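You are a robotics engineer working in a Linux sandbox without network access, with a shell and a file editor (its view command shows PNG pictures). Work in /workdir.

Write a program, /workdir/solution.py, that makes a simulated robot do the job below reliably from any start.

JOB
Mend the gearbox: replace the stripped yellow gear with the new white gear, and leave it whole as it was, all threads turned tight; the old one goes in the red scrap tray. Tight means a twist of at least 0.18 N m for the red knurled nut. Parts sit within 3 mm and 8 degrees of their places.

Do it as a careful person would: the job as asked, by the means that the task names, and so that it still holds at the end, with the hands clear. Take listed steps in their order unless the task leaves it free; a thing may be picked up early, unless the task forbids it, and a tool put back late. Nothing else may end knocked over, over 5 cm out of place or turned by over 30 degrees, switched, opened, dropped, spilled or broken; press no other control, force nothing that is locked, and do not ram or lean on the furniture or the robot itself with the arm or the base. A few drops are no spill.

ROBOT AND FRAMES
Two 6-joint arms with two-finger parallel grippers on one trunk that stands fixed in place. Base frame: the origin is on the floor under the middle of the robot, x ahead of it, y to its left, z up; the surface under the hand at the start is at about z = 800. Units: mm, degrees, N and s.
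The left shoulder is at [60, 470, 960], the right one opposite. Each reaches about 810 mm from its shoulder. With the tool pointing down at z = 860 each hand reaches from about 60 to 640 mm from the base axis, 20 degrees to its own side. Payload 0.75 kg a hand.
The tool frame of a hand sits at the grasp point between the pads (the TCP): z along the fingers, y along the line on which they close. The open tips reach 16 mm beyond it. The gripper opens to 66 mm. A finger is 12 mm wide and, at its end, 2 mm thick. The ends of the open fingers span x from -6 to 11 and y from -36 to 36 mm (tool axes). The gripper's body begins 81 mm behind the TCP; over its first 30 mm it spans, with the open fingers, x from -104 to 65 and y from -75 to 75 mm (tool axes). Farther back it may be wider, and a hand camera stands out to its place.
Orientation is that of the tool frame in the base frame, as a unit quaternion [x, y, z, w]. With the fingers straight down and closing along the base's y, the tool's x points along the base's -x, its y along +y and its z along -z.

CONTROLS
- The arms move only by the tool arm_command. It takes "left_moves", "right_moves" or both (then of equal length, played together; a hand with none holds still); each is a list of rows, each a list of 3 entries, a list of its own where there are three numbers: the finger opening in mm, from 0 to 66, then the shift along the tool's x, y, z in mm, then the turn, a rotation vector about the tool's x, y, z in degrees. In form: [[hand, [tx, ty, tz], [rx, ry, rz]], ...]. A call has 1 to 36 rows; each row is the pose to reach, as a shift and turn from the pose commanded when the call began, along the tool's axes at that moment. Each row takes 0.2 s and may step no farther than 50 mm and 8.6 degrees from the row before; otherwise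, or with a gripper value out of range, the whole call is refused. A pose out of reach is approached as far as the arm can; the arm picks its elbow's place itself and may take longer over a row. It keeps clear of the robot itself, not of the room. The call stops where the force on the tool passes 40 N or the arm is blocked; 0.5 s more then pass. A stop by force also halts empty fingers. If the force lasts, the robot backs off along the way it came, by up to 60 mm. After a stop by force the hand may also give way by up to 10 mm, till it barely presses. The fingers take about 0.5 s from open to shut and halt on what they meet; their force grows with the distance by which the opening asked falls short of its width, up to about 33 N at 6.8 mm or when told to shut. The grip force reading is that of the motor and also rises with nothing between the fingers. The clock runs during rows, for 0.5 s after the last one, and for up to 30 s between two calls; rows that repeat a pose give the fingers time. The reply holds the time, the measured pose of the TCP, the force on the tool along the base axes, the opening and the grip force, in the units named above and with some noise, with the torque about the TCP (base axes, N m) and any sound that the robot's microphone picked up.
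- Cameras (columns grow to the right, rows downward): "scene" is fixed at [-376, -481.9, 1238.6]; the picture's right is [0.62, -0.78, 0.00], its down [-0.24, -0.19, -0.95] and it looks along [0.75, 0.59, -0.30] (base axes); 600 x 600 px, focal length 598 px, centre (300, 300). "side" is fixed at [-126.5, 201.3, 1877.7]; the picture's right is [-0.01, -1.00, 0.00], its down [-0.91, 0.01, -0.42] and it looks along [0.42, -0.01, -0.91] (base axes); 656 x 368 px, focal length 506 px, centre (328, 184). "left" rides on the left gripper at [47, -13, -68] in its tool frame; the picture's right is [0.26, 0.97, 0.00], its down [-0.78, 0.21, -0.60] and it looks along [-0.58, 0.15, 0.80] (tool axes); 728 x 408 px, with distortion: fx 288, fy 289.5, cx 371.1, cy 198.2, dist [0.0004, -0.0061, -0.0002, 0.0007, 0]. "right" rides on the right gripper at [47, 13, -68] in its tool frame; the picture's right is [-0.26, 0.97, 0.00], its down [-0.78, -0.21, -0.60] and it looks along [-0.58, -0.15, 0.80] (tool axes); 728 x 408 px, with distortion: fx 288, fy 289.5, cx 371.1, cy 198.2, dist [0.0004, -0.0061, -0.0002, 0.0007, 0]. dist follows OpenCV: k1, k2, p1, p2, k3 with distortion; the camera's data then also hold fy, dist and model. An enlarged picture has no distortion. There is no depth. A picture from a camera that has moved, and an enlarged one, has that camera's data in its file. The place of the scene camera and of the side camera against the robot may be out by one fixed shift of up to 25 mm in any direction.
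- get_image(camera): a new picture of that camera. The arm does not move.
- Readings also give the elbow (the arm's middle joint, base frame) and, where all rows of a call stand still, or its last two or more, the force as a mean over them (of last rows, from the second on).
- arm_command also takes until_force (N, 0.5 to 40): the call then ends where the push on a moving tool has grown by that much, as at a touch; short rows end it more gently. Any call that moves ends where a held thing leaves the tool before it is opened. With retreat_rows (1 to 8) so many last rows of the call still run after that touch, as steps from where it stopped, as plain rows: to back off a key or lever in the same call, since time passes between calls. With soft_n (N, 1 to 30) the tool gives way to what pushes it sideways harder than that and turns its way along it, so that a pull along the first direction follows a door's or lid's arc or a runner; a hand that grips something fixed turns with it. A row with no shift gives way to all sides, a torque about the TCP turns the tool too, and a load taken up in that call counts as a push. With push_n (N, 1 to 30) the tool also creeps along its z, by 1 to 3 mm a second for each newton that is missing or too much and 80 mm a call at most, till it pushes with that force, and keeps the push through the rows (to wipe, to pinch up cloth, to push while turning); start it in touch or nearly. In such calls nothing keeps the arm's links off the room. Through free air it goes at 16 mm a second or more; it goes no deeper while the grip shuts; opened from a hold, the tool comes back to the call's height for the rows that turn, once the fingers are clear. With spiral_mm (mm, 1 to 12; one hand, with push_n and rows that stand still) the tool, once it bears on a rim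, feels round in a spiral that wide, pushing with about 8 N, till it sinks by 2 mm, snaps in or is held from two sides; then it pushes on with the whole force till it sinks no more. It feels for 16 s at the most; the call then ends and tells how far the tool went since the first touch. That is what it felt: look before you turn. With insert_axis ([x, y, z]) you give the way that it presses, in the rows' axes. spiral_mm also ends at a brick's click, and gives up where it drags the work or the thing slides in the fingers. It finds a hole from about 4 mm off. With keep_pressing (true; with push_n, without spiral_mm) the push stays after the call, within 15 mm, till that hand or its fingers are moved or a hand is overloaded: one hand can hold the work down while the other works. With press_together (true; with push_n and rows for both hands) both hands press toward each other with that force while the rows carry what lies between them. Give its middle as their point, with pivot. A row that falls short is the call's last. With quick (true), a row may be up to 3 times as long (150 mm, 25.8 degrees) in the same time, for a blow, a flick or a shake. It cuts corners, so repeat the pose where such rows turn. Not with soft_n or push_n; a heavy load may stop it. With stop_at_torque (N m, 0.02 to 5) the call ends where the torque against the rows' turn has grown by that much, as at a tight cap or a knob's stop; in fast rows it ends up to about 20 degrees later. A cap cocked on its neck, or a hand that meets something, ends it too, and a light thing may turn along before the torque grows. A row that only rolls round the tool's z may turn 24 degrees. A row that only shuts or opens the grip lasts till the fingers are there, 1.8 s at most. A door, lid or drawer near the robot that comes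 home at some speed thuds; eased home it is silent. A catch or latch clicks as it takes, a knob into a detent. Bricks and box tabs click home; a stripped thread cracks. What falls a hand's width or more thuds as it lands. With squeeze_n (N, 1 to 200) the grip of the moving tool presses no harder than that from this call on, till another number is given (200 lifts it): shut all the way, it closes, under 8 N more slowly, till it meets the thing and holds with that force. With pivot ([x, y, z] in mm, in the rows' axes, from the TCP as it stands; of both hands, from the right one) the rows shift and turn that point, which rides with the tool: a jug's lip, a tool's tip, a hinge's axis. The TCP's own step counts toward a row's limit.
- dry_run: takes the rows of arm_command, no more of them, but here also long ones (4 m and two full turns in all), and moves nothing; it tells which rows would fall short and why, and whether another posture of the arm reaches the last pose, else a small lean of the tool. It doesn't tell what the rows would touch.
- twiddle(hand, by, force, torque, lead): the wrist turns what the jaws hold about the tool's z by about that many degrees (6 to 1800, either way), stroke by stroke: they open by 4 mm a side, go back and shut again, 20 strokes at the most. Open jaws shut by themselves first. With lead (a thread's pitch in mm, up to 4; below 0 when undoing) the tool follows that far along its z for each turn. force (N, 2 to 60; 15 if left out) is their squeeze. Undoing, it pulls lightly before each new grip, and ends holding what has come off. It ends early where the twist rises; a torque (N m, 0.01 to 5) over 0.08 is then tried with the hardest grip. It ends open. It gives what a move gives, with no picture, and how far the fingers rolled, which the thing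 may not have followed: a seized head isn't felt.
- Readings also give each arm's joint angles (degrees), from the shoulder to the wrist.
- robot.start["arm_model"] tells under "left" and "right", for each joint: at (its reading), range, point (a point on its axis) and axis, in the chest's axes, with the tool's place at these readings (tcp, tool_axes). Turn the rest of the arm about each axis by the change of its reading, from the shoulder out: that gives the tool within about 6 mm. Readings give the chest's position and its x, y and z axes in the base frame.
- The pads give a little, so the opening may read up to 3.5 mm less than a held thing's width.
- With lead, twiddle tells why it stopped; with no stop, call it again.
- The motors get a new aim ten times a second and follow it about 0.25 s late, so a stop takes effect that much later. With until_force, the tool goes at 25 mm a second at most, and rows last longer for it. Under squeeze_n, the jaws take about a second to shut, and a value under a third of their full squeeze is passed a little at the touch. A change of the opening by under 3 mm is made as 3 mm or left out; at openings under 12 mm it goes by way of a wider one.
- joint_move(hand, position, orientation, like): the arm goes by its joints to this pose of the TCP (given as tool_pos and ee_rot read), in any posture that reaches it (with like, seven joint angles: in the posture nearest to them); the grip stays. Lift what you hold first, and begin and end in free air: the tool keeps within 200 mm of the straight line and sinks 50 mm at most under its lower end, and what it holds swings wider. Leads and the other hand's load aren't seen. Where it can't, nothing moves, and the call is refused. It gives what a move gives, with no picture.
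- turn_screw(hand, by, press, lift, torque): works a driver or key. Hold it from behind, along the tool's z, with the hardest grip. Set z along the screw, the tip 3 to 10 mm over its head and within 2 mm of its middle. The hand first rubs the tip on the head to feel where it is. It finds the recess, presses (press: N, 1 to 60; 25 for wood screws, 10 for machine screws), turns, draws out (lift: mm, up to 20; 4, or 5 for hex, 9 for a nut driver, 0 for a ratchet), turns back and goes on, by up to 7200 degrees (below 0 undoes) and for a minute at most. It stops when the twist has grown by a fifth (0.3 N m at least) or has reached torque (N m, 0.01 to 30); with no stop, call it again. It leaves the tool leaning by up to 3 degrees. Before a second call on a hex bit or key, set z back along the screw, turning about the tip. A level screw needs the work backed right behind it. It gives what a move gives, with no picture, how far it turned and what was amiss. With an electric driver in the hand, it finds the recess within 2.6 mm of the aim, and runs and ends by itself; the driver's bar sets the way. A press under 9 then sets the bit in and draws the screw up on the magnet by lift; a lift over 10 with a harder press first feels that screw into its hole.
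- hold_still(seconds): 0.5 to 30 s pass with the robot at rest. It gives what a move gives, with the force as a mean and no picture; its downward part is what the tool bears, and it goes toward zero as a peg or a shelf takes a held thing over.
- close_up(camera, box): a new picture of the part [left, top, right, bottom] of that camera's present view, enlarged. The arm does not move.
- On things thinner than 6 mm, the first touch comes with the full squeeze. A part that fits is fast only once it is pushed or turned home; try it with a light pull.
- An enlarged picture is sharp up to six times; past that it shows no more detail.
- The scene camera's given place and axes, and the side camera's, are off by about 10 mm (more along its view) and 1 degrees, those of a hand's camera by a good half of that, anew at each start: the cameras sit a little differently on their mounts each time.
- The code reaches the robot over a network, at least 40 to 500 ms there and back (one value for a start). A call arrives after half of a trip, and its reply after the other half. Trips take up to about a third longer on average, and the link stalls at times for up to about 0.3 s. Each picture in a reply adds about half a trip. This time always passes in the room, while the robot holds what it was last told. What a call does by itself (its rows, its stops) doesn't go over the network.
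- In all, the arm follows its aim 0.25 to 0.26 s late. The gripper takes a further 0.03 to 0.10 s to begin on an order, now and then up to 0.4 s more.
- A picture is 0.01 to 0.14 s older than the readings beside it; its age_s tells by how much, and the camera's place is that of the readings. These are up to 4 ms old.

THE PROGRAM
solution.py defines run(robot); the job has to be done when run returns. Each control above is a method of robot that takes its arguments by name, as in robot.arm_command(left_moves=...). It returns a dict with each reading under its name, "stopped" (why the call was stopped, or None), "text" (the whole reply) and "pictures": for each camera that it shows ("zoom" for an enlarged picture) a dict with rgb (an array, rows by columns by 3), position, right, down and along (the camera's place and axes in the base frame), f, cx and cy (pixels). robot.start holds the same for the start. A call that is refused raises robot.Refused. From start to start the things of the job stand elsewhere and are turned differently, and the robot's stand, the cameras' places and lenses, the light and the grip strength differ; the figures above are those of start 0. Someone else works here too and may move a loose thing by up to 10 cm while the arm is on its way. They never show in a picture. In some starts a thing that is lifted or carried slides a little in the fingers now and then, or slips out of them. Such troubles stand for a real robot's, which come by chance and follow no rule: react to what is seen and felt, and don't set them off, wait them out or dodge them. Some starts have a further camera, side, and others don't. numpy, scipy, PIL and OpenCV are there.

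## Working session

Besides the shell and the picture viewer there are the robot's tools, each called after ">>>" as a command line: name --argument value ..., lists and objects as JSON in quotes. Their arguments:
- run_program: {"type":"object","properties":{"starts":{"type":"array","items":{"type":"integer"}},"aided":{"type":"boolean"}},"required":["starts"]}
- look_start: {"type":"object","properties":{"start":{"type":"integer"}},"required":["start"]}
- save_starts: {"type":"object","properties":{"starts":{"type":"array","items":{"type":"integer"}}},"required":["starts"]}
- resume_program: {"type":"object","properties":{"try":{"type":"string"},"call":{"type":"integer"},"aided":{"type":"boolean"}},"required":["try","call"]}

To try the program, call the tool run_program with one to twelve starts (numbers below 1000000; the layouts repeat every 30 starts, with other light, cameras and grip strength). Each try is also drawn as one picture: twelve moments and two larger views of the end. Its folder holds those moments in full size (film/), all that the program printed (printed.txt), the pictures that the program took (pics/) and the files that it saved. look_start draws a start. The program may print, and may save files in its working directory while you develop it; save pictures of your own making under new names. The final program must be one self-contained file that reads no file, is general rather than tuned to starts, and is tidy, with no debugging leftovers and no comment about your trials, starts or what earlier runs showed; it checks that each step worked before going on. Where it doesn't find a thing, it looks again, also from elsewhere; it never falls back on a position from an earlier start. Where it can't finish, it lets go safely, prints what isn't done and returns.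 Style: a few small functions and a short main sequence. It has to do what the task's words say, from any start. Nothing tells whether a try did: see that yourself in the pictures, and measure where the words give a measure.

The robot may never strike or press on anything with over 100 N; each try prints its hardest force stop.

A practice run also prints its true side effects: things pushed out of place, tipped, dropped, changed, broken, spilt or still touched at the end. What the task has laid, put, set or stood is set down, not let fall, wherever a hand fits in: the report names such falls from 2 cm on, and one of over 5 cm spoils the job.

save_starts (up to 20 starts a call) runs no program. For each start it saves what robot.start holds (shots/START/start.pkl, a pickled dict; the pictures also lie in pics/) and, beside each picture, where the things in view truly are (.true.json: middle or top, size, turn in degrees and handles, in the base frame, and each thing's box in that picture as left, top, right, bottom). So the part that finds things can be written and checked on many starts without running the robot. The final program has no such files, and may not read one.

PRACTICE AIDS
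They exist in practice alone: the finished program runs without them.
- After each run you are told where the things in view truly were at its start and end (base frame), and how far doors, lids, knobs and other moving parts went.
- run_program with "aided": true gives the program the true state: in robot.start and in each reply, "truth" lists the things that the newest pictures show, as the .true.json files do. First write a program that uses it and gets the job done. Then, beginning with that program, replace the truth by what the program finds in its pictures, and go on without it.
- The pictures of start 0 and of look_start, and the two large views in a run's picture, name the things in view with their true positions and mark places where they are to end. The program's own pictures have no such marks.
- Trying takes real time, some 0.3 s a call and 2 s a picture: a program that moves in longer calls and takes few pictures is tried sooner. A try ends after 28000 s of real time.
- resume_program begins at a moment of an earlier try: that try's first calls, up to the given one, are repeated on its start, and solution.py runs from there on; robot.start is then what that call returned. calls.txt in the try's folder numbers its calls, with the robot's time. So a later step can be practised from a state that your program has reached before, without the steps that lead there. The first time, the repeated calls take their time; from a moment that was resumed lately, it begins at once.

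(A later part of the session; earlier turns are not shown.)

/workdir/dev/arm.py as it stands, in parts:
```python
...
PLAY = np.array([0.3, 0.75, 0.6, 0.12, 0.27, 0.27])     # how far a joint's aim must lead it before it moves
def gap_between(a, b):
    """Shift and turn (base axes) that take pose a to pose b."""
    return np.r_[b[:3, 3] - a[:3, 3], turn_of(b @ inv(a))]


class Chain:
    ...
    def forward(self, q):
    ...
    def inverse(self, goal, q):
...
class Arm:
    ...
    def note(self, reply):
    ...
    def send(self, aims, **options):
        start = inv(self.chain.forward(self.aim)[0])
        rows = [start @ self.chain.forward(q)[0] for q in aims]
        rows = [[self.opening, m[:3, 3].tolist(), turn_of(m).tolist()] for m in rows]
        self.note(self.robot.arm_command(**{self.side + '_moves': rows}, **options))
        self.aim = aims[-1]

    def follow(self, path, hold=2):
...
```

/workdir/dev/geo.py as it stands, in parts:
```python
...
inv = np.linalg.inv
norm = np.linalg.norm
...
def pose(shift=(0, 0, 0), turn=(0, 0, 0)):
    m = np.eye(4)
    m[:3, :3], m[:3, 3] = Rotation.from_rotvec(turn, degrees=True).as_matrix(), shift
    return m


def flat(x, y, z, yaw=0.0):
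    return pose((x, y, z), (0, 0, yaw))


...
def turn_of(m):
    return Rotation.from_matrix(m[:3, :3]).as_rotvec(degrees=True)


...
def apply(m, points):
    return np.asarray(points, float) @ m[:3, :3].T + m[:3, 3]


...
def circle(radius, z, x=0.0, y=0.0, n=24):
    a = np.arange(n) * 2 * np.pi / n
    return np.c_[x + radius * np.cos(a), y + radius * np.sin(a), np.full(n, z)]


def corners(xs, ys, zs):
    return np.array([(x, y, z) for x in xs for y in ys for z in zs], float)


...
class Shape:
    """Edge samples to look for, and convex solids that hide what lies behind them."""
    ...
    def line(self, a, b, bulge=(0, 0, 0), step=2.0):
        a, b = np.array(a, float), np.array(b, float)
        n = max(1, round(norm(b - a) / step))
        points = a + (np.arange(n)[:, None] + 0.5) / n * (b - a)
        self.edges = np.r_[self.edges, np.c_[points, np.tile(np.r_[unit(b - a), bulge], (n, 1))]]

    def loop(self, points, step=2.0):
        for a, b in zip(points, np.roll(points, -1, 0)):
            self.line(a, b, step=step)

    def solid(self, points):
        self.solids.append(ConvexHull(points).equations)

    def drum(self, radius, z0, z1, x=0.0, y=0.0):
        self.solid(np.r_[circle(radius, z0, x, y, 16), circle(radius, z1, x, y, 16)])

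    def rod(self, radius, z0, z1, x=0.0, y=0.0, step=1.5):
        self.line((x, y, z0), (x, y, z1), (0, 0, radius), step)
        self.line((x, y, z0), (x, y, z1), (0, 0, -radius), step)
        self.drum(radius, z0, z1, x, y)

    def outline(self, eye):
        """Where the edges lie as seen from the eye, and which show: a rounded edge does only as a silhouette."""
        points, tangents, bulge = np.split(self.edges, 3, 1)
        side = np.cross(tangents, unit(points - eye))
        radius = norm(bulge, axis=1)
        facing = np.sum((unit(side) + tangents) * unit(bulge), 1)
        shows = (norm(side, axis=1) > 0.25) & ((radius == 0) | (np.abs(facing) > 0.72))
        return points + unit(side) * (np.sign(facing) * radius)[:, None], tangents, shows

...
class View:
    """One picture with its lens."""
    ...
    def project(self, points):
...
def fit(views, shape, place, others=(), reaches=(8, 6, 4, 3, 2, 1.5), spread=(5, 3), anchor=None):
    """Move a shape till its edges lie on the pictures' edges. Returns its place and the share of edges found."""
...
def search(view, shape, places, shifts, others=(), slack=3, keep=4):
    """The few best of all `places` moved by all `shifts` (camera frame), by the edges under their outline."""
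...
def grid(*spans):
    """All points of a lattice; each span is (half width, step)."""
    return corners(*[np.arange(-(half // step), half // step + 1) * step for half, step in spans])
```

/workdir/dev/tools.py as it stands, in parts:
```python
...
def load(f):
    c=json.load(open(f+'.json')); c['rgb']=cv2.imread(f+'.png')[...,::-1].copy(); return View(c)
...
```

View /workdir/view/a.png

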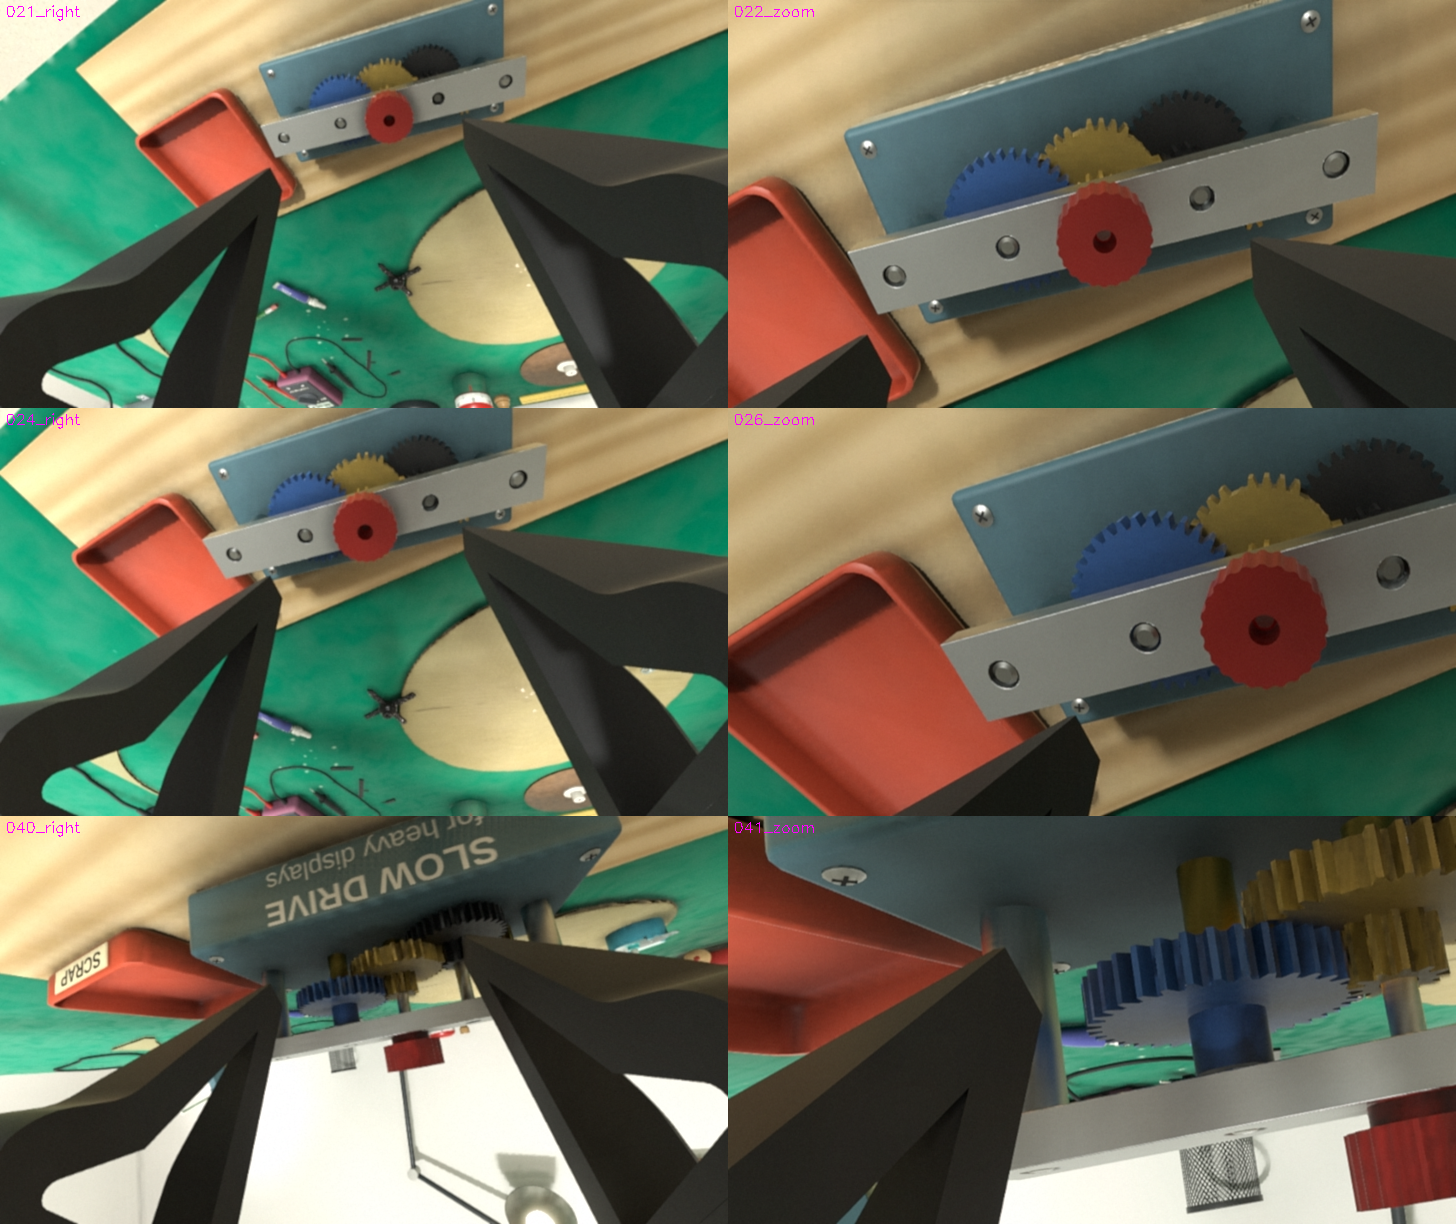

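```bash
cd /workdir; python3 - <<'E'
import re
s=open('dev/geo.py').read()
s=s.replace('''    def outline(self, eye):''','''    def add(self, other, place):
        points, tangents, bulge = np.split(other.edges, 3, 1)
        turn = place[:3, :3].T
        self.edges = np.r_[self.edges, np.c_[apply(place, points), tangents @ turn, bulge @ turn]]
        self.solids += [planes @ inv(place) for planes in other.solids]
        return self

    def outline(self, eye):''')
open('dev/geo.py','w').write(s)
E
cat > dev/parts.py <<'E'


# ---------------------------------------------------------------- what the things look like

def finger_shape(opening):
    s = Shape()
    for k in (1, -1):
        def at(*points):
            return (np.array(points) + [0, opening / 2, 0]) * [1, k, 1]
        s.line(*at((8, -0.1, 15.55), (-1.26, -0.1, 15.55)), step=0.8)
        s.line(*at((-1.26, -0.1, 15.55), (-17.42, 4.32, -30)), step=1.6)
        s.line(*at((8.7, 2.13, 15), (14.84, 14.96, -15)), step=1.6)
    return s


def finger_bulk(opening):
    s = Shape()
    for k in (1, -1):
        points = np.r_[corners((-1.3, 8.7), (0, 2), (15.5,)), corners((-12, 15), (3, 15), (-15,)),
                       corners((-20, 20), (5, 26), (-38,)), corners((-26, 27), (6, 32), (-62,))]
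        s.solid((points + [0, opening / 2, 0]) * [1, k, 1])
    return s


def housing_shape():
    s = Shape()
    for k in (1, -1):
        s.line((-80, 37 * k, 30), (80, 37 * k, 30), (0, 2.12 * k, 2.12))
        s.line((82 * k, -35, 30), (82 * k, 35, 30), (2.12 * k, 0, 2.12))
        s.rod(6, 35, 71, 68 * k)
        for j in (1, -1):
            s.loop(circle(3, 33.6, 77 * k, 32 * j, 16))
            s.line((82 * k, 37 * j, 8), (82 * k, 37 * j, 28), (2.12 * k, 2.12 * j, 0))
    s.solid(np.r_[corners((-82, 82), (-37, 37), (33,)), corners((-85, 85), (-37, 37), (2, 30)),
                  corners((-82, 82), (-40, 40), (2, 30))])
    return s


def bar_shape():
    s = Shape()
    for z in (0, 9):
        s.loop([(79, 11, z), (-79, 11, z), (-79, -11, z), (79, -11, z)])
    for x in (-68, -30, 0, 30, 68):
        s.loop(circle(3.7, 9, x, 0, 16))
    s.solid(corners((-79, 79), (-11, 11), (0, 9)))
    return s


def nut_shape():
    s = Shape()
    s.loop(circle(13.35, 16, n=48), 5)
    s.loop(circle(13.35, 3, n=48), 5)
    s.loop(circle(3.2, 16))
    s.drum(13.35, 3, 16)
    return s


def cogs(n, root, tip, root_width, tip_width, z):
    r = np.array([root, tip, tip, root])
    a = np.arange(n)[:, None] * 2 * np.pi / n + np.array([-root_width, -tip_width, tip_width, root_width]) / r / 2
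    return np.stack([r * np.cos(a), r * np.sin(a), np.full(a.shape, z)], -1).reshape(-1, 3)


def gear_shape(pinion=True):
    s = Shape()
    s.loop(cogs(36, 20.13, 22.5, 2.5, 1.08, 8.46), 1.5)
    s.loop(cogs(12, 5.86, 8.23, 2.2, 1.17, 18) if pinion else circle(6, 18), 1.5)
    s.loop(circle(3.19, 18))
    s.drum(20.5, 0, 8.4)
    s.drum(7 if pinion else 6, 8.4, 18)
    return s


def gear_bulk():
    s = Shape()
    s.drum(23.5, 0, 9)
    s.drum(9, 9, 18)
    return s


HOUSING, BAR, NUT, GEAR, HUB_GEAR, GEAR_BULK = (housing_shape(), bar_shape(), nut_shape(), gear_shape(),
                                                gear_shape(False), gear_bulk())
SEATS = {'black': flat(-30, 0, 35), 'yellow': flat(0, 0, 44), 'white': flat(0, 0, 44), 'blue': flat(30, 0, 53),
         'bar': flat(0, 0, 72), 'nut': flat(0, 0, 81)}


def gearbox_shape(fitted):
    s = Shape().add(HOUSING, np.eye(4))
    for name in fitted:
        s.add({'bar': BAR, 'nut': NUT}.get(name, GEAR_BULK), SEATS[name])
    return s
E
cat > dev/exp.py <<'E'
import pickle
np.set_printoptions(suppress=True,precision=2,linewidth=200)
DOWN=pose(turn=(0,180,0))
def upright(x,y,z,yaw): return flat(x,y,z,yaw)@DOWN
def go(a,goal,step=20):
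    m=a.chain.forward(a.q)[0]; g=gap_between(m,goal); n=int(max(2,norm(g[:3])/step+1,norm(g[3:])/5+1)); q=a.q; path=[]
    for k in np.arange(1,n+1)/n:
        t=pose(turn=g[3:]*k)@m; t[:3,3]=m[:3,3]+g[:3]*k
        q=a.chain.inverse(t,q); path.append(q)
    a.follow(path)
def settle(a,goal,tol=.8,n=5):
    for k in range(n):
        go(a,goal); e=gap_between(a.read,goal)
        if norm(e[:2])<tol and abs(e[2])<1.5: break
    print('  settle',k+1,e)
def calib(a):
    v=View(a.robot.start['pictures'][a.side]); M=inv(v.place)@a.read; F=finger_shape(66)
    best=max((fit([v],F,m,spread=(8,.3)) for m in search(v,F,[M],grid((14,1.4),(10,1.4),(16,2)))),key=lambda f:f[1])
    a.eye=inv(best[0]); print('eye',a.eye[:3,3],best[1])
def pic(a):
    r=a.robot.get_image(camera=a.side); a.note(r); return View(r['pictures'][a.side])
def zoom(a,v,pts,pad=15):
    px=v.project(pts); lo=px.min(0)-pad; hi=px.max(0)+pad
    box=np.r_[lo.clip(0,v.size-20),hi.clip(20,v.size)]
    return View(a.robot.close_up(camera=a.side,box=[int(b) for b in box])['pictures']['zoom'])
def fing(a): return [(finger_bulk(a.width),inv(a.eye),1.5)]
def T(r,name):
    t=[t for t in r['truth'] if name in t['name']]
    return t[0] if t else None
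def find(a,v,S,guess,half=16):
    M=inv(a.read@a.eye)@guess
    sh=grid((half,2),(half,2),(8,4))@M[:3,:3].T
    c=search(v,S,[M@flat(0,0,0,y) for y in (-3,0,3)],sh,fing(a),keep=6)
    M,s=max((fit([v],S,m,fing(a),spread=(10,4)) for m in c),key=lambda f:f[1])
    return a.read@a.eye@M,s
def say(a,r): a.note(r); print('  >',r['text'][:700].replace('\n',' | '))
def run(robot):
    t=T(robot.start,'housing'); x,y,_=t['centre']; yaw=t['yaw']; side='left' if y>0 else 'right'
    a=Arm(robot,side); b=Arm(robot,'right' if y>0 else 'left'); calib(a)
    go(b,upright(280,-300 if y>0 else 260,1080,0))
    H=flat(x,y,809,yaw); G=flat(0,0,0,180 if side=='right' else 0)@DOWN
    S=gearbox_shape(['black','yellow','blue','bar','nut'])
    a.opening=50
    go(a,H@flat(0,0,150)@G@pose((15,0,0))); v=pic(a); H,s=find(a,v,S,H); print(H[:3,3],turn_of(H),s)
    go(a,H@flat(0,0,125)@G); v=pic(a); H,s=find(a,v,S,H,4); print(H[:3,3],turn_of(H),s)
    a.opening=40
    settle(a,H@flat(0,0,115)@G); v=pic(a); H,s=find(a,v,S,H,4); print(H[:3,3],turn_of(H),s)
    settle(a,H@flat(0,0,99.5)@G); v=pic(a); H,s=find(a,v,S,H,4); print(H[:3,3],turn_of(H),s,(inv(a.read)@H@flat(0,0,97))[:3,3])
    for k in range(5):
        r=robot.twiddle(hand=side,by=-720,lead=-1.0,force=25,torque=1.0); a.note(r); print(r['text'] if k==0 else r['text'].split('\n')[0][:400],r['stopped'])
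        v=pic(a); print(a.reply['t'],(inv(H)@a.read)[:3,3],turn_of(inv(H@G)@a.read),a.width,T(a.reply,'nut'))
        if a.width<28: break
E
cat > mk.sh <<'E'
cd /workdir; cat dev/geo.py dev/parts.py dev/arm.py dev/exp.py > solution.py
E
sh mk.sh; python3 -c "import solution"
```

```text
(no output)
```

>>> run_program --starts '[0]' --aided true

```text
start 0: the program crashed; ended at 8 s after 3 calls; force stops 0; side effects: none; picture: runs/009_start0/film.png
truly, at the start (base frame, mm): gearbox housing middle [392.0, -71.0, 854.0], turned -102.0 degrees; black gear middle [398.0, -41.0, 853.0], turned -102.0 degrees; white gear middle [316.0, 196.0, 818.0], turned 83.0 degrees; blue gear middle [386.0, -100.0, 871.0], turned -102.0 degrees; bridge bar middle [392.0, -71.0, 886.0], turned -102.0 degrees; red knurled nut middle [392.0, -71.0, 898.0], turned -102.0 degrees; stripped yellow gear middle [392.0, -71.0, 862.0], turned -102.0 degrees; scrap top [390.0, -239.0, 813.0], turned -90.0 degrees; plywood work board middle [372.0, 1.0, 804.0], turned -90.0 degrees; red scrap tray middle [390.0, -239.0, 820.0], turned -90.0 degrees; blue motor shaft middle [640.0, 114.0, 835.0], turned to 0.0 degrees (shut 0.0, open 360.0); blue turntable motor middle [657.0, 127.0, 817.0], turned 38.0 degrees; big cardboard offcut middle [595.0, 319.0, 802.0], turned -88.0 degrees; super glue tube middle [599.0, -298.0, 805.0], turned 118.0 degrees; black cross connector middle [628.0, -162.0, 810.0], turned -74.0 degrees; super glue tube cap middle [626.0, -284.0, 806.0], turned 118.0 degrees
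truly, at the end (base frame, mm): gearbox housing middle [392.0, -71.0, 854.0], turned -102.0 degrees; black gear middle [398.0, -41.0, 853.0], turned -102.0 degrees; white gear middle [316.0, 196.0, 818.0], turned 83.0 degrees; blue gear middle [386.0, -100.0, 871.0], turned -102.0 degrees; bridge bar middle [392.0, -71.0, 886.0], turned -102.0 degrees; red knurled nut middle [392.0, -71.0, 898.0], turned -102.0 degrees; stripped yellow gear middle [392.0, -71.0, 862.0], turned -102.0 degrees; scrap top [390.0, -239.0, 813.0], turned -90.0 degrees; plywood work board middle [372.0, 1.0, 804.0], turned -90.0 degrees; red scrap tray middle [390.0, -239.0, 820.0], turned -90.0 degrees; black cross connector middle [628.0, -162.0, 810.0], turned -74.0 degrees; super glue tube middle [599.0, -298.0, 805.0], turned 118.0 degrees; super glue tube cap middle [626.0, -284.0, 806.0], turned 118.0 degrees; blue motor shaft middle [640.0, 114.0, 835.0], turned to 0.0 degrees (shut 0.0, open 360.0); gearbox leaflet middle [371.0, 542.0, 933.0], turned -88.0 degrees; cardboard disc middle [699.0, 1.0, 804.0], turned -90.0 degrees
truly, parts that move: blue motor shaft turns from 0 (shut) to 360 (open) degrees: 0 at the start, 0 to 0 on the way, 0 at the end
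eye [ 48.83  14.06 -71.05] 0.9761904761904762
Traceback (most recent call last):
  File "solution.py", line 461, in run
    go(a,H@flat(0,0,150)@G@pose((15,0,0))); v=pic(a); H,s=find(a,v,S,H); print(H[:3,3],turn_of(H),s)
                                              ~~~^^^
  File "solution.py", line 438, in pic
    r=a.robot.get_image(camera=a.side); a.note(r); return View(r['pictures'][a.side])
                                        ~~~~~~^^^
  File "solution.py", line 394, in note
    turn = Rotation.from_quat(reply[self.side + '_ee_rot']).as_rotvec(degrees=True)
                              ~~~~~^^^^^^^^^^^^^^^^^^^^^^^
KeyError: 'right_ee_rot'
```

```bash
cd /workdir; sed -i 's/r=a.robot.get_image(camera=a.side); a.note(r); return/r=a.robot.get_image(camera=a.side); a.last=r; return/; s/T(a.reply,.nut.)/T(a.last,"nut")/' dev/exp.py; sh mk.sh; python3 -c "import solution"
```

```text
(no output)
```

>>> run_program --starts '[0]' --aided true

```text
start 0: the program ran to its end; ended at 122 s after 17 calls; force stops 0; side effects: gb nut is still touched; picture: runs/010_start0/film.png
truly, at the start (base frame, mm): gearbox housing middle [392.0, -71.0, 854.0], turned -102.0 degrees; black gear middle [398.0, -41.0, 853.0], turned -102.0 degrees; white gear middle [316.0, 196.0, 818.0], turned 83.0 degrees; blue gear middle [386.0, -100.0, 871.0], turned -102.0 degrees; bridge bar middle [392.0, -71.0, 886.0], turned -102.0 degrees; red knurled nut middle [392.0, -71.0, 898.0], turned -102.0 degrees; stripped yellow gear middle [392.0, -71.0, 862.0], turned -102.0 degrees; scrap top [390.0, -239.0, 813.0], turned -90.0 degrees; plywood work board middle [372.0, 1.0, 804.0], turned -90.0 degrees; red scrap tray middle [390.0, -239.0, 820.0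], turned -90.0 degrees; blue motor shaft middle [640.0, 114.0, 835.0], turned to 0.0 degrees (shut 0.0, open 360.0); blue turntable motor middle [657.0, 127.0, 817.0], turned 38.0 degrees; big cardboard offcut middle [595.0, 319.0, 802.0], turned -88.0 degrees; super glue tube middle [599.0, -298.0, 805.0], turned 118.0 degrees; black cross connector middle [628.0, -162.0, 810.0], turned -74.0 degrees; super glue tube cap middle [626.0, -284.0, 806.0], turned 118.0 degrees
truly, at the end (base frame, mm): gearbox housing middle [392.0, -70.0, 854.0], turned -101.0 degrees; black gear middle [397.0, -41.0, 853.0], turned -101.0 degrees; white gear middle [316.0, 196.0, 818.0], turned 83.0 degrees; blue gear middle [386.0, -100.0, 871.0], turned -101.0 degrees; bridge bar middle [391.0, -71.0, 886.0], turned -101.0 degrees; red knurled nut middle [392.0, -70.0, 899.0], turned 97.0 degrees; stripped yellow gear middle [392.0, -70.0, 862.0], turned -101.0 degrees; scrap top [390.0, -239.0, 813.0], turned -90.0 degrees; plywood work board middle [372.0, 1.0, 804.0], turned -90.0 degrees; red scrap tray middle [390.0, -239.0, 820.0], turned -90.0 degrees; black cross connector middle [628.0, -162.0, 810.0], turned -74.0 degrees; blue motor shaft middle [640.0, 114.0, 835.0], turned to 0.0 degrees (shut 0.0, open 360.0); super glue tube middle [599.0, -298.0, 805.0], turned 118.0 degrees; cardboard disc middle [699.0, 1.0, 804.0], turned -90.0 degrees; super glue tube cap middle [626.0, -284.0, 806.0], turned 118.0 degrees; blue turntable motor middle [657.0, 127.0, 817.0], turned 38.0 degrees
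truly, parts that move: blue motor shaft turns from 0 (shut) to 360 (open) degrees: 0 at the start, 0 to 0 on the way, 0 at the end
eye [ 48.83  14.06 -71.05] 0.9761904761904762
[397.15 -70.22 809.46] [   1.25   -2.17 -101.99] 0.9395711500974658
[396.34 -69.18 809.8 ] [   1.37   -1.95 -101.89] 0.9213973799126638
  settle 1 [-0.18 -0.64  0.82 -0.13 -0.17  0.12]
[395.53 -69.14 809.87] [   1.22   -1.96 -101.89] 0.91324200913242
  settle 5 [ 1.63  2.89  3.21  0.48 -0.39 -0.13]
[395.07 -68.77 809.69] [   1.28   -1.81 -101.64] 0.8298368298368298 [-3.21 -0.69 -0.56]
t: 90.5
left_tool_pos: [279.3, 260.8, 1080.4]
left_ee_rot: [0.0, 1.0, -0.003, 0.0]
left_wrist_force: [-0.6, 1.0, 0.0]
left_mean force: [0.1, -0.03, 0.16]
left_moment: [0.0, -0.01, 0.04]
left_grip_width: 66.0
left_gripper_force: 0.1
left_joint angles: [43.5, -10.7, 0.0, 98.0, 0.3, 92.5, 43.5]
left_elbow: [62.1, 468.0, 1266.0]
right_tool_pos: [392.3, -66.5, 908.7]
right_ee_rot: [0.99, 0.142, 0.021, 0.007]
right_wrist_force: [1.0, 2.6, 0.9]
right_mean force: [1.63, 2.15, 0.77]
right_moment: [-0.08, 0.01, 0.0]
right_grip_width: 65.3
right_gripper_force: 0.0
right_joint angles: [51.4, 36.0, 0.0, 65.5, -2.3, 77.3, -144.5]
right_elbow: [200.0, -295.0, 1168.2]
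chest position: [-0.2, 0.1, 960.0]
chest axes: [[1.0, 0.0, 0.0], [0.0, 1.0, 0.0], [0.0, 0.0, 1.0]]
fingers rolled: -172.0
strokes: 4 None
90.5 [-1.43  0.16 99.06] [   0.57    0.5  -117.97] 65.3 {'name': 'red knurled nut', 'centre': [392.0, -70.0, 899.0], 'size': [27.0, 27.0, 16.0], 'yaw': 64.0, 'tilt': 0, 'foot_top_z': [891.0, 907.0]}
t: 121.8 the arm has no room for the strokes
121.8 [-1.51 -0.48 98.48] [   0.73    1.05 -149.07] 25.4 {'name': 'red knurled nut', 'centre': [392.0, -70.0, 899.0], 'size': [27.0, 27.0, 16.0], 'yaw': 97.0, 'tilt': 0, 'foot_top_z': [891.0, 907.0]}
```

```bash
cd /workdir; cut -c1-260 runs/010_start0/calls.txt; ls runs/010_start0 runs/010_start0/pics | head -50; python3 - <<'E'
import pickle
d=pickle.load(open('shots/0/start.pkl','rb')); print(d['arm_model']['right']['range'],d['arm_model']['right']['at'])
E
```

```text
1 3.3 s arm_command
2 8.0 s arm_command
3 8.1 s get_image
4 10.6 s arm_command
5 10.7 s get_image
6 13.0 s arm_command
7 13.1 s get_image
8 15.4 s arm_command
9 17.2 s arm_command
10 19.0 s arm_command
11 20.9 s arm_command
12 22.7 s arm_command
13 22.8 s get_image
14 90.5 s twiddle
15 90.7 s get_image
16 121.8 s twiddle
17 121.9 s get_image
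runs/010_start0:
calls.txt
film
film.png
pics
printed.txt
solution.py

runs/010_start0/pics:
000_left.json
000_left.png
000_right.json
000_right.png
000_scene.json
000_scene.png
000_side.json
000_side.png
004_right.json
004_right.png
006_right.json
006_right.png
009_right.json
009_right.png
016_right.json
016_right.png
019_right.json
019_right.png
022_right.json
022_right.png
[[-175.0, 175.0], [-104.0, 70.0], [0.0, 0.0], [2.0, 178.0], [-175.0, 175.0], [-105.0, 126.0], [-175.0, 175.0]] [50.45, 8.82, 0.0, 79.73, 0.1, 92.57, 50.18]
```

View /workdir/runs/010_start0/film.png

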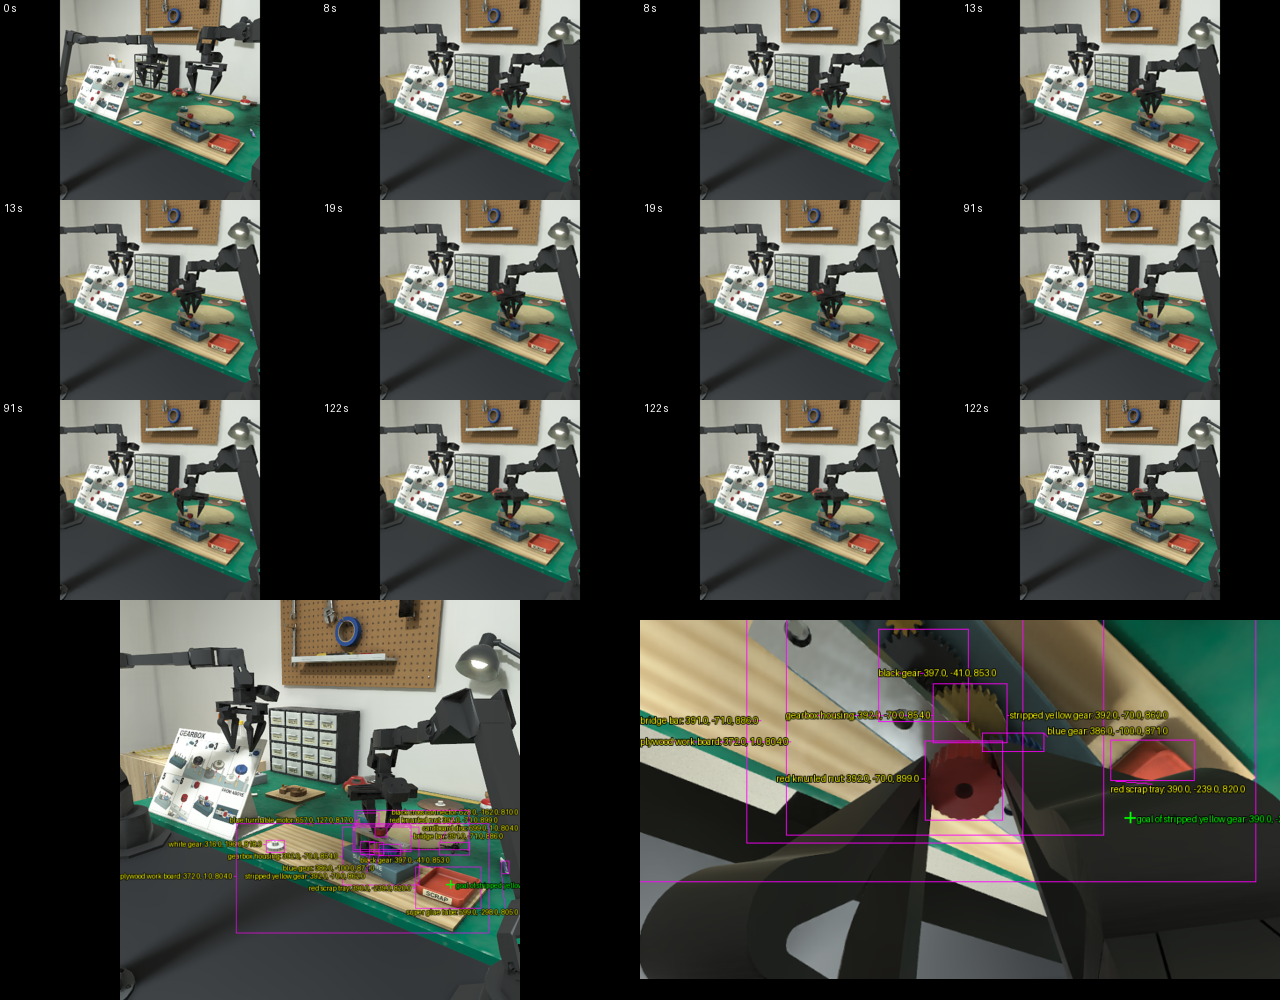

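```bash
cd /workdir; python3 - <<'E'
s=open('dev/exp.py').read()
s=s[:s.index("    settle(a,H@flat(0,0,99.5)@G)")]
s=s.replace("def run(robot):",'''def rows(a,R,**o):
    a.note(a.robot.arm_command(**{a.side+'_moves':R},**o)); return a.reply
def grip(a,w,n=2,**o):
    a.opening=w; return rows(a,[[w,[0,0,0],[0,0,0]]]*n,**o)
def roll(a,d,step=20,**o):
    n=int(np.ceil(abs(d)/step)); r=rows(a,[[a.opening,[0,0,0],[0,0,d*k/n]] for k in range(1,n+1)],**o); a.aim=a.aim+[0,0,0,0,0,d]; return r
def FM(a): return np.array(a.reply[a.side+'_wrist_force']),np.array(a.reply[a.side+'_moment'])
def TT(a,*names):
    r=a.robot.close_up(camera='side',box=[0,0,656,368]) if 0 else a.last
    return [(t['centre'],t['yaw'],t['tilt']) if t else None for t in (T(r,n) for n in names)]
def run(robot):''')
s=s.replace("go(a,goal); e=gap_between(a.read,goal)","go(a,goal); e=gap_between(a.read,goal); print('   try',e,a.peak,a.droop)")
s+='''    settle(a,H@flat(0,0,101)@G,1.0); v=pic(a); H,s=find(a,v,S,H,4); print(H[:3,3],turn_of(H),s,(inv(a.read)@H@flat(0,0,97))[:3,3])
    for k in range(14):
        roll(a,90 if k==0 else 180); grip(a,0); w=a.width; f0=FM(a); gf=a.reply[side+'_gripper_force']
        roll(a,-6); f1=FM(a); roll(a,-174); f2=FM(a); pic(a)
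        print(k,a.reply['t'],w,gf,(inv(H)@a.read)[:3,3],f0[1][2],f1[1][2],f2[1][2],f2[0],TT(a,'nut','housing'),a.reply['stopped'],[l for l in a.reply['text'].split('\\n') if 'sound' in l or 'hear' in l])
        grip(a,40)
    roll(a,90); pic(a); grip(a,0); go(a,a.read@pose((0,0,-30))); pic(a); print(a.width,TT(a,'nut','housing'))
'''
open('dev/exp.py','w').write(s)
E
sh mk.sh; python3 -c "import solution"
```

```text
(no output)
```

>>> run_program --starts '[0]' --aided true

```text
start 0: the program ran to its end; ended at 140 s after 100 calls; force stops 0; side effects: gb nut is still touched; picture: runs/011_start0/film.png
truly, at the start (base frame, mm): gearbox housing middle [392.0, -71.0, 854.0], turned -102.0 degrees; black gear middle [398.0, -41.0, 853.0], turned -102.0 degrees; white gear middle [316.0, 196.0, 818.0], turned 83.0 degrees; blue gear middle [386.0, -100.0, 871.0], turned -102.0 degrees; bridge bar middle [392.0, -71.0, 886.0], turned -102.0 degrees; red knurled nut middle [392.0, -71.0, 898.0], turned -102.0 degrees; stripped yellow gear middle [392.0, -71.0, 862.0], turned -102.0 degrees; scrap top [390.0, -239.0, 813.0], turned -90.0 degrees; plywood work board middle [372.0, 1.0, 804.0], turned -90.0 degrees; red scrap tray middle [390.0, -239.0, 820.0], turned -90.0 degrees; blue motor shaft middle [640.0, 114.0, 835.0], turned to 0.0 degrees (shut 0.0, open 360.0); blue turntable motor middle [657.0, 127.0, 817.0], turned 38.0 degrees; big cardboard offcut middle [595.0, 319.0, 802.0], turned -88.0 degrees; super glue tube middle [599.0, -298.0, 805.0], turned 118.0 degrees; black cross connector middle [628.0, -162.0, 810.0], turned -74.0 degrees; super glue tube cap middle [626.0, -284.0, 806.0], turned 118.0 degrees
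truly, at the end (base frame, mm): gearbox housing middle [393.0, -71.0, 854.0], turned -102.0 degrees; black gear middle [399.0, -41.0, 853.0], turned -102.0 degrees; white gear middle [316.0, 196.0, 818.0], turned 83.0 degrees; blue gear middle [387.0, -100.0, 871.0], turned -102.0 degrees; bridge bar middle [393.0, -70.0, 886.0], turned -102.0 degrees; red knurled nut middle [393.0, -70.0, 935.0], turned -89.0 degrees; stripped yellow gear middle [393.0, -70.0, 862.0], turned -102.0 degrees; scrap top [390.0, -239.0, 813.0], turned -90.0 degrees; plywood work board middle [372.0, 2.0, 804.0], turned -90.0 degrees; red scrap tray middle [390.0, -239.0, 820.0], turned -90.0 degrees; black cross connector middle [628.0, -162.0, 810.0], turned -74.0 degrees; blue motor shaft middle [640.0, 114.0, 835.0], turned to 0.0 degrees (shut 0.0, open 360.0); super glue tube middle [599.0, -298.0, 805.0], turned 118.0 degrees; cardboard disc middle [699.0, 1.0, 804.0], turned -90.0 degrees; super glue tube cap middle [626.0, -284.0, 806.0], turned 118.0 degrees; blue turntable motor middle [657.0, 127.0, 817.0], turned 38.0 degrees
truly, parts that move: blue motor shaft turns from 0 (shut) to 360 (open) degrees: 0 at the start, 0 to 0 on the way, 0 at the end
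71] 0.9068181818181819
   try [ 0.4   0.62  1.17  0.23 -0.2   0.05] [-0.29  0.13  0.74  0.1  -0.64 -0.36] [-0.   -0.53  0.1  -0.   -0.25 -0.06]
  settle 1 [ 0.4   0.62  1.17  0.23 -0.2   0.05]
[395.38 -68.58 809.6 ] [   1.45   -1.98 -101.74] 0.9110070257611241 [-0.85  0.72  2.74]
0 25.8 25.9 33.4 [ -0.36  -0.82 100.6 ] 0.1 -0.29 -0.08 [0.1 1.4 0.3] [([392.0, -71.0, 899.0], 78.0, 0), ([392.0, -71.0, 854.0], -102.0, 0)] None []
1 34.1 25.9 33.4 [ -0.39   0.34 101.86] 0.06 -0.09 -0.08 [-1.3 -1.3  1.1] [([392.0, -71.0, 899.0], -102.0, 0), ([392.0, -71.0, 854.0], -102.0, 0)] None []
2 42.4 25.9 32.8 [ -0.43   0.56 102.45] 0.04 -0.12 -0.07 [-1.7 -0.6  1.9] [([393.0, -71.0, 900.0], 79.0, 0), ([393.0, -71.0, 854.0], -102.0, 0)] None []
3 50.8 25.9 33.2 [ -0.35   0.19 102.97] 0.04 -0.1 -0.12 [3.1 5.5 5.1] [([393.0, -71.0, 900.0], -101.0, 0), ([393.0, -71.0, 854.0], -102.0, 0)] None []
4 59.1 25.9 32.8 [ -0.07  -0.15 103.28] 0.09 -0.09 -0.07 [-1.6 -1.   2.8] [([393.0, -71.0, 901.0], 79.0, 0), ([393.0, -71.0, 854.0], -102.0, 0)] None []
5 67.5 25.9 32.6 [ -0.34  -0.29 103.78] 0.0 -0.09 -0.09 [-2.7 -0.2  3.4] [([393.0, -71.0, 901.0], -99.0, 0), ([393.0, -71.0, 854.0], -102.0, 0)] None []
6 75.8 25.9 32.8 [ -0.36   0.34 104.46] 0.02 -0.12 -0.1 [-2.2 -2.2  3.7] [([393.0, -71.0, 902.0], 82.0, 0), ([393.0, -71.0, 854.0], -102.0, 0)] None []
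7 84.2 25.7 32.8 [ -0.22  -0.33 104.89] 0.04 -0.07 -0.11 [-2.5 -2.   4.3] [([393.0, -71.0, 902.0], -97.0, 0), ([393.0, -71.0, 854.0], -102.0, 0)] None []
8 92.3 25.7 32.7 [ -0.48  -0.07 104.98] 0.08 -0.09 -0.06 [-2.4 -2.3  3.4] [([393.0, -71.0, 903.0], 85.0, 0), ([393.0, -71.0, 854.0], -102.0, 0)] None []
9 100.6 25.4 32.5 [ -0.46  -0.16 105.18] 0.05 -0.1 -0.1 [-3.8 -3.6  3.6] [([393.0, -71.0, 903.0], -93.0, 0), ([393.0, -71.0, 854.0], -102.0, 0)] None []
10 108.7 25.4 33.2 [ -0.57  -0.07 105.68] 0.06 -0.11 -0.08 [-1.1 -1.3  5.8] [([393.0, -71.0, 904.0], 89.0, 0), ([393.0, -71.0, 854.0], -102.0, 0)] None []
11 116.8 25.2 33.1 [ -0.9    1.   105.84] 0.02 -0.12 -0.1 [-2.4 -2.7  1.3] [([393.0, -70.0, 904.0], -90.0, 0), ([393.0, -71.0, 854.0], -102.0, 0)] None []
12 125.3 25.2 32.8 [ -0.71  -0.42 105.29] 0.02 -0.05 -0.11 [-1.7 -3.   3. ] [([393.0, -70.0, 905.0], 91.0, 1), ([393.0, -71.0, 854.0], -102.0, 0)] None []
13 133.4 25.2 33.1 [ -0.94   1.66 104.61] 0.06 -0.1 -0.1 [3.4 4.5 3. ] [([393.0, -70.0, 904.0], -89.0, 0), ([393.0, -71.0, 854.0], -102.0, 0)] None []
25.2 [([393.0, -70.0, 935.0], -89.0, 0), ([393.0, -71.0, 854.0], -102.0, 0)]
```

```bash
cd /workdir; ls runs/00[4-8]*/*.pkl; grep -n "LOG" runs/007_start0/solution.py runs/006_start0/solution.py runs/004_start0/solution.py | cut -c1-330; head -30 runs/011_start0/printed.txt | cut -c1-200
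```

```text
runs/004_start0/log.pkl
runs/006_start0/log.pkl
runs/006_start20/log.pkl
runs/007_start0/log.pkl
runs/007_start20/log.pkl
runs/007_start0/solution.py:328:LOG=[]
runs/007_start0/solution.py:338:        q=q0.copy(); q[j]+=d; a.send([q]*(1+hold)); LOG.append((j,a.aim.copy(),a.q.copy(),a.reply['t'],a.reply[side+'_wrist_force']))
runs/007_start0/solution.py:342:    pickle.dump(LOG,open('log.pkl','wb'))
runs/006_start0/solution.py:328:    LOG.append(dict(before=b,goal=path[-1],q=a.q,peak=a.peak,err=gap_between(goal,a.read),g=g,F=a.reply[a.side+'_wrist_force']))
runs/006_start0/solution.py:329:LOG=[];PICS=[]
runs/006_start0/solution.py:353:    pickle.dump((LOG,PICS,H,side,robot.start['arm_model'][side],robot.start['pictures'][side],a.chain.forward(a.chain.home)[0]),open('log.pkl','wb'))
runs/004_start0/solution.py:3:LOG=[]
runs/004_start0/solution.py:17:        LOG.append(dict(ap=s.ap,aR=s.aR,r={a:b for a,b in r.items() if a!='pictures'}))
runs/004_start0/solution.py:36:    pickle.dump(LOG,open('log.pkl','wb'))
eye [ 48.83  14.06 -71.05] 0.9761904761904762
[397.41 -70.38 809.43] [   1.35   -2.28 -102.11] 0.9239766081871345
[396.38 -68.9  809.95] [   1.43   -1.95 -101.89] 0.9234135667396062
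   try [ 1.47  0.49  1.87  0.15 -0.16 -0.05] [-0.41 -1.17  0.33  0.07 -0.02 -0.35] [-0.01 -0.46 -0.01 -0.06  0.13 -0.04]
   try [-0.43  0.79 -2.03  0.15 -0.16 -0.05] [-0.21  0.31 -0.26 -0.07 -0.15 -0.16] [ 0.04 -0.45  0.16 -0.08 -0.14  0.03]
   try [ 0.67  0.39  0.67  0.25  0.07 -0.04] [ 0.24 -0.06  0.55  0.02 -0.38  0.17] [-0.01 -0.45  0.06  0.01 -0.13 -0.04]
  settle 3 [ 0.67  0.39  0.67  0.25  0.07 -0.04]
[396.34 -69.06 809.54] [   1.39   -2.04 -101.71] 0.9068181818181819
   try [ 0.4   0.62  1.17  0.23 -0.2   0.05] [-0.29  0.13  0.74  0.1  -0.64 -0.36] [-0.   -0.53  0.1  -0.   -0.25 -0.06]
  settle 1 [ 0.4   0.62  1.17  0.23 -0.2   0.05]
[395.38 -68.58 809.6 ] [   1.45   -1.98 -101.74] 0.9110070257611241 [-0.85  0.72  2.74]
0 25.8 25.9 33.4 [ -0.36  -0.82 100.6 ] 0.1 -0.29 -0.08 [0.1 1.4 0.3] [([392.0, -71.0, 899.0], 78.0, 0), ([392.0, -71.0, 854.0], -102.0, 0)] None []
1 34.1 25.9 33.4 [ -0.39   0.34 101.86] 0.06 -0.09 -0.08 [-1.3 -1.3  1.1] [([392.0, -71.0, 899.0], -102.0, 0), ([392.0, -71.0, 854.0], -102.0, 0)] None []
2 42.4 25.9 32.8 [ -0.43   0.56 102.45] 0.04 -0.12 -0.07 [-1.7 -0.6  1.9] [([393.0, -71.0, 900.0], 79.0, 0), ([393.0, -71.0, 854.0], -102.0, 0)] None []
3 50.8 25.9 33.2 [ -0.35   0.19 102.97] 0.04 -0.1 -0.12 [3.1 5.5 5.1] [([393.0, -71.0, 900.0], -101.0, 0), ([393.0, -71.0, 854.0], -102.0, 0)] None []
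4 59.1 25.9 32.8 [ -0.07  -0.15 103.28] 0.09 -0.09 -0.07 [-1.6 -1.   2.8] [([393.0, -71.0, 901.0], 79.0, 0), ([393.0, -71.0, 854.0], -102.0, 0)] None []
5 67.5 25.9 32.6 [ -0.34  -0.29 103.78] 0.0 -0.09 -0.09 [-2.7 -0.2  3.4] [([393.0, -71.0, 901.0], -99.0, 0), ([393.0, -71.0, 854.0], -102.0, 0)] None []
6 75.8 25.9 32.8 [ -0.36   0.34 104.46] 0.02 -0.12 -0.1 [-2.2 -2.2  3.7] [([393.0, -71.0, 902.0], 82.0, 0), ([393.0, -71.0, 854.0], -102.0, 0)] None []
7 84.2 25.7 32.8 [ -0.22  -0.33 104.89] 0.04 -0.07 -0.11 [-2.5 -2.   4.3] [([393.0, -71.0, 902.0], -97.0, 0), ([393.0, -71.0, 854.0], -102.0, 0)] None []
8 92.3 25.7 32.7 [ -0.48  -0.07 104.98] 0.08 -0.09 -0.06 [-2.4 -2.3  3.4] [([393.0, -71.0, 903.0], 85.0, 0), ([393.0, -71.0, 854.0], -102.0, 0)] None []
9 100.6 25.4 32.5 [ -0.46  -0.16 105.18] 0.05 -0.1 -0.1 [-3.8 -3.6  3.6] [([393.0, -71.0, 903.0], -93.0, 0), ([393.0, -71.0, 854.0], -102.0, 0)] None []
10 108.7 25.4 33.2 [ -0.57  -0.07 105.68] 0.06 -0.11 -0.08 [-1.1 -1.3  5.8] [([393.0, -71.0, 904.0], 89.0, 0), ([393.0, -71.0, 854.0], -102.0, 0)] None []
11 116.8 25.2 33.1 [ -0.9    1.   105.84] 0.02 -0.12 -0.1 [-2.4 -2.7  1.3] [([393.0, -70.0, 904.0], -90.0, 0), ([393.0, -71.0, 854.0], -102.0, 0)] None []
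12 125.3 25.2 32.8 [ -0.71  -0.42 105.29] 0.02 -0.05 -0.11 [-1.7 -3.   3. ] [([393.0, -70.0, 905.0], 91.0, 1), ([393.0, -71.0, 854.0], -102.0, 0)] None []
13 133.4 25.2 33.1 [ -0.94   1.66 104.61] 0.06 -0.1 -0.1 [3.4 4.5 3. ] [([393.0, -70.0, 904.0], -89.0, 0), ([393.0, -71.0, 854.0], -102.0, 0)] None []
25.2 [([393.0, -70.0, 935.0], -89.0, 0), ([393.0, -71.0, 854.0], -102.0, 0)]
```

```bash
cd /workdir; python3 - <<'E'
s=open('dev/exp.py').read()
open('dev/exp1.py','w').write(s)
s=s[:s.index("def run(robot):")]
s+='''def run(robot):
    t=T(robot.start,'housing'); x,y,_=t['centre']; yaw=t['yaw']; side='left' if y>0 else 'right'
    a=Arm(robot,side); b=Arm(robot,'right' if y>0 else 'left'); calib(a)
    go(b,upright(280,-300 if y>0 else 260,1080,0))
    H=flat(x,y,809,yaw); G=flat(0,0,0,180 if side=='right' else 0)@DOWN
    S=gearbox_shape(['black','yellow','blue','bar','nut']); L=[]; P=[]
    go(a,H@flat(0,0,140)@G); go(a,H@flat(0,0,140)@G); q0=a.aim.copy(); rng=np.random.default_rng(1)
    def log(k): 
        r=a.reply; L.append((k,a.aim.copy(),a.q.copy(),r['t'],r.get(side+'_mean force',r[side+'_wrist_force']),r[side+'_moment'],r[side+'_wrist_force']))
    for k in range(60):
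        q=q0+rng.normal(size=6)*PLAY*(.3,.7,1.3)[k%3]; a.send([q]*4); log(0)
        if k%10==0: a.send([q]*4); log(1); a.note(robot.hold_still(seconds=1)); log(2)
    for k in range(30):
        q=q0+rng.normal(size=6)*PLAY*.5; p=a.aim; a.send([p+(q-p)*j/12 for j in range(1,13)]+[q]*3); log(3)
    for k in range(30):
        a.send([a.aim+[0,0,0,0,0,1-2*(k%2)]]*4); log(4)
    for r in (0,-90,-45,45,90,135):
        go(a,H@flat(0,0,135)@G@pose(turn=(0,0,r))@pose((15,0,0))); v=pic(a); H1,s=find(a,v,S,H); print(r,H1[:3,3],turn_of(H1@inv(H)),s)
    pickle.dump((L,a.chain.__dict__),open('log.pkl','wb'))
'''
open('dev/exp.py','w').write(s)
E
sh mk.sh; python3 -c "import solution"
```

```text
(no output)
```

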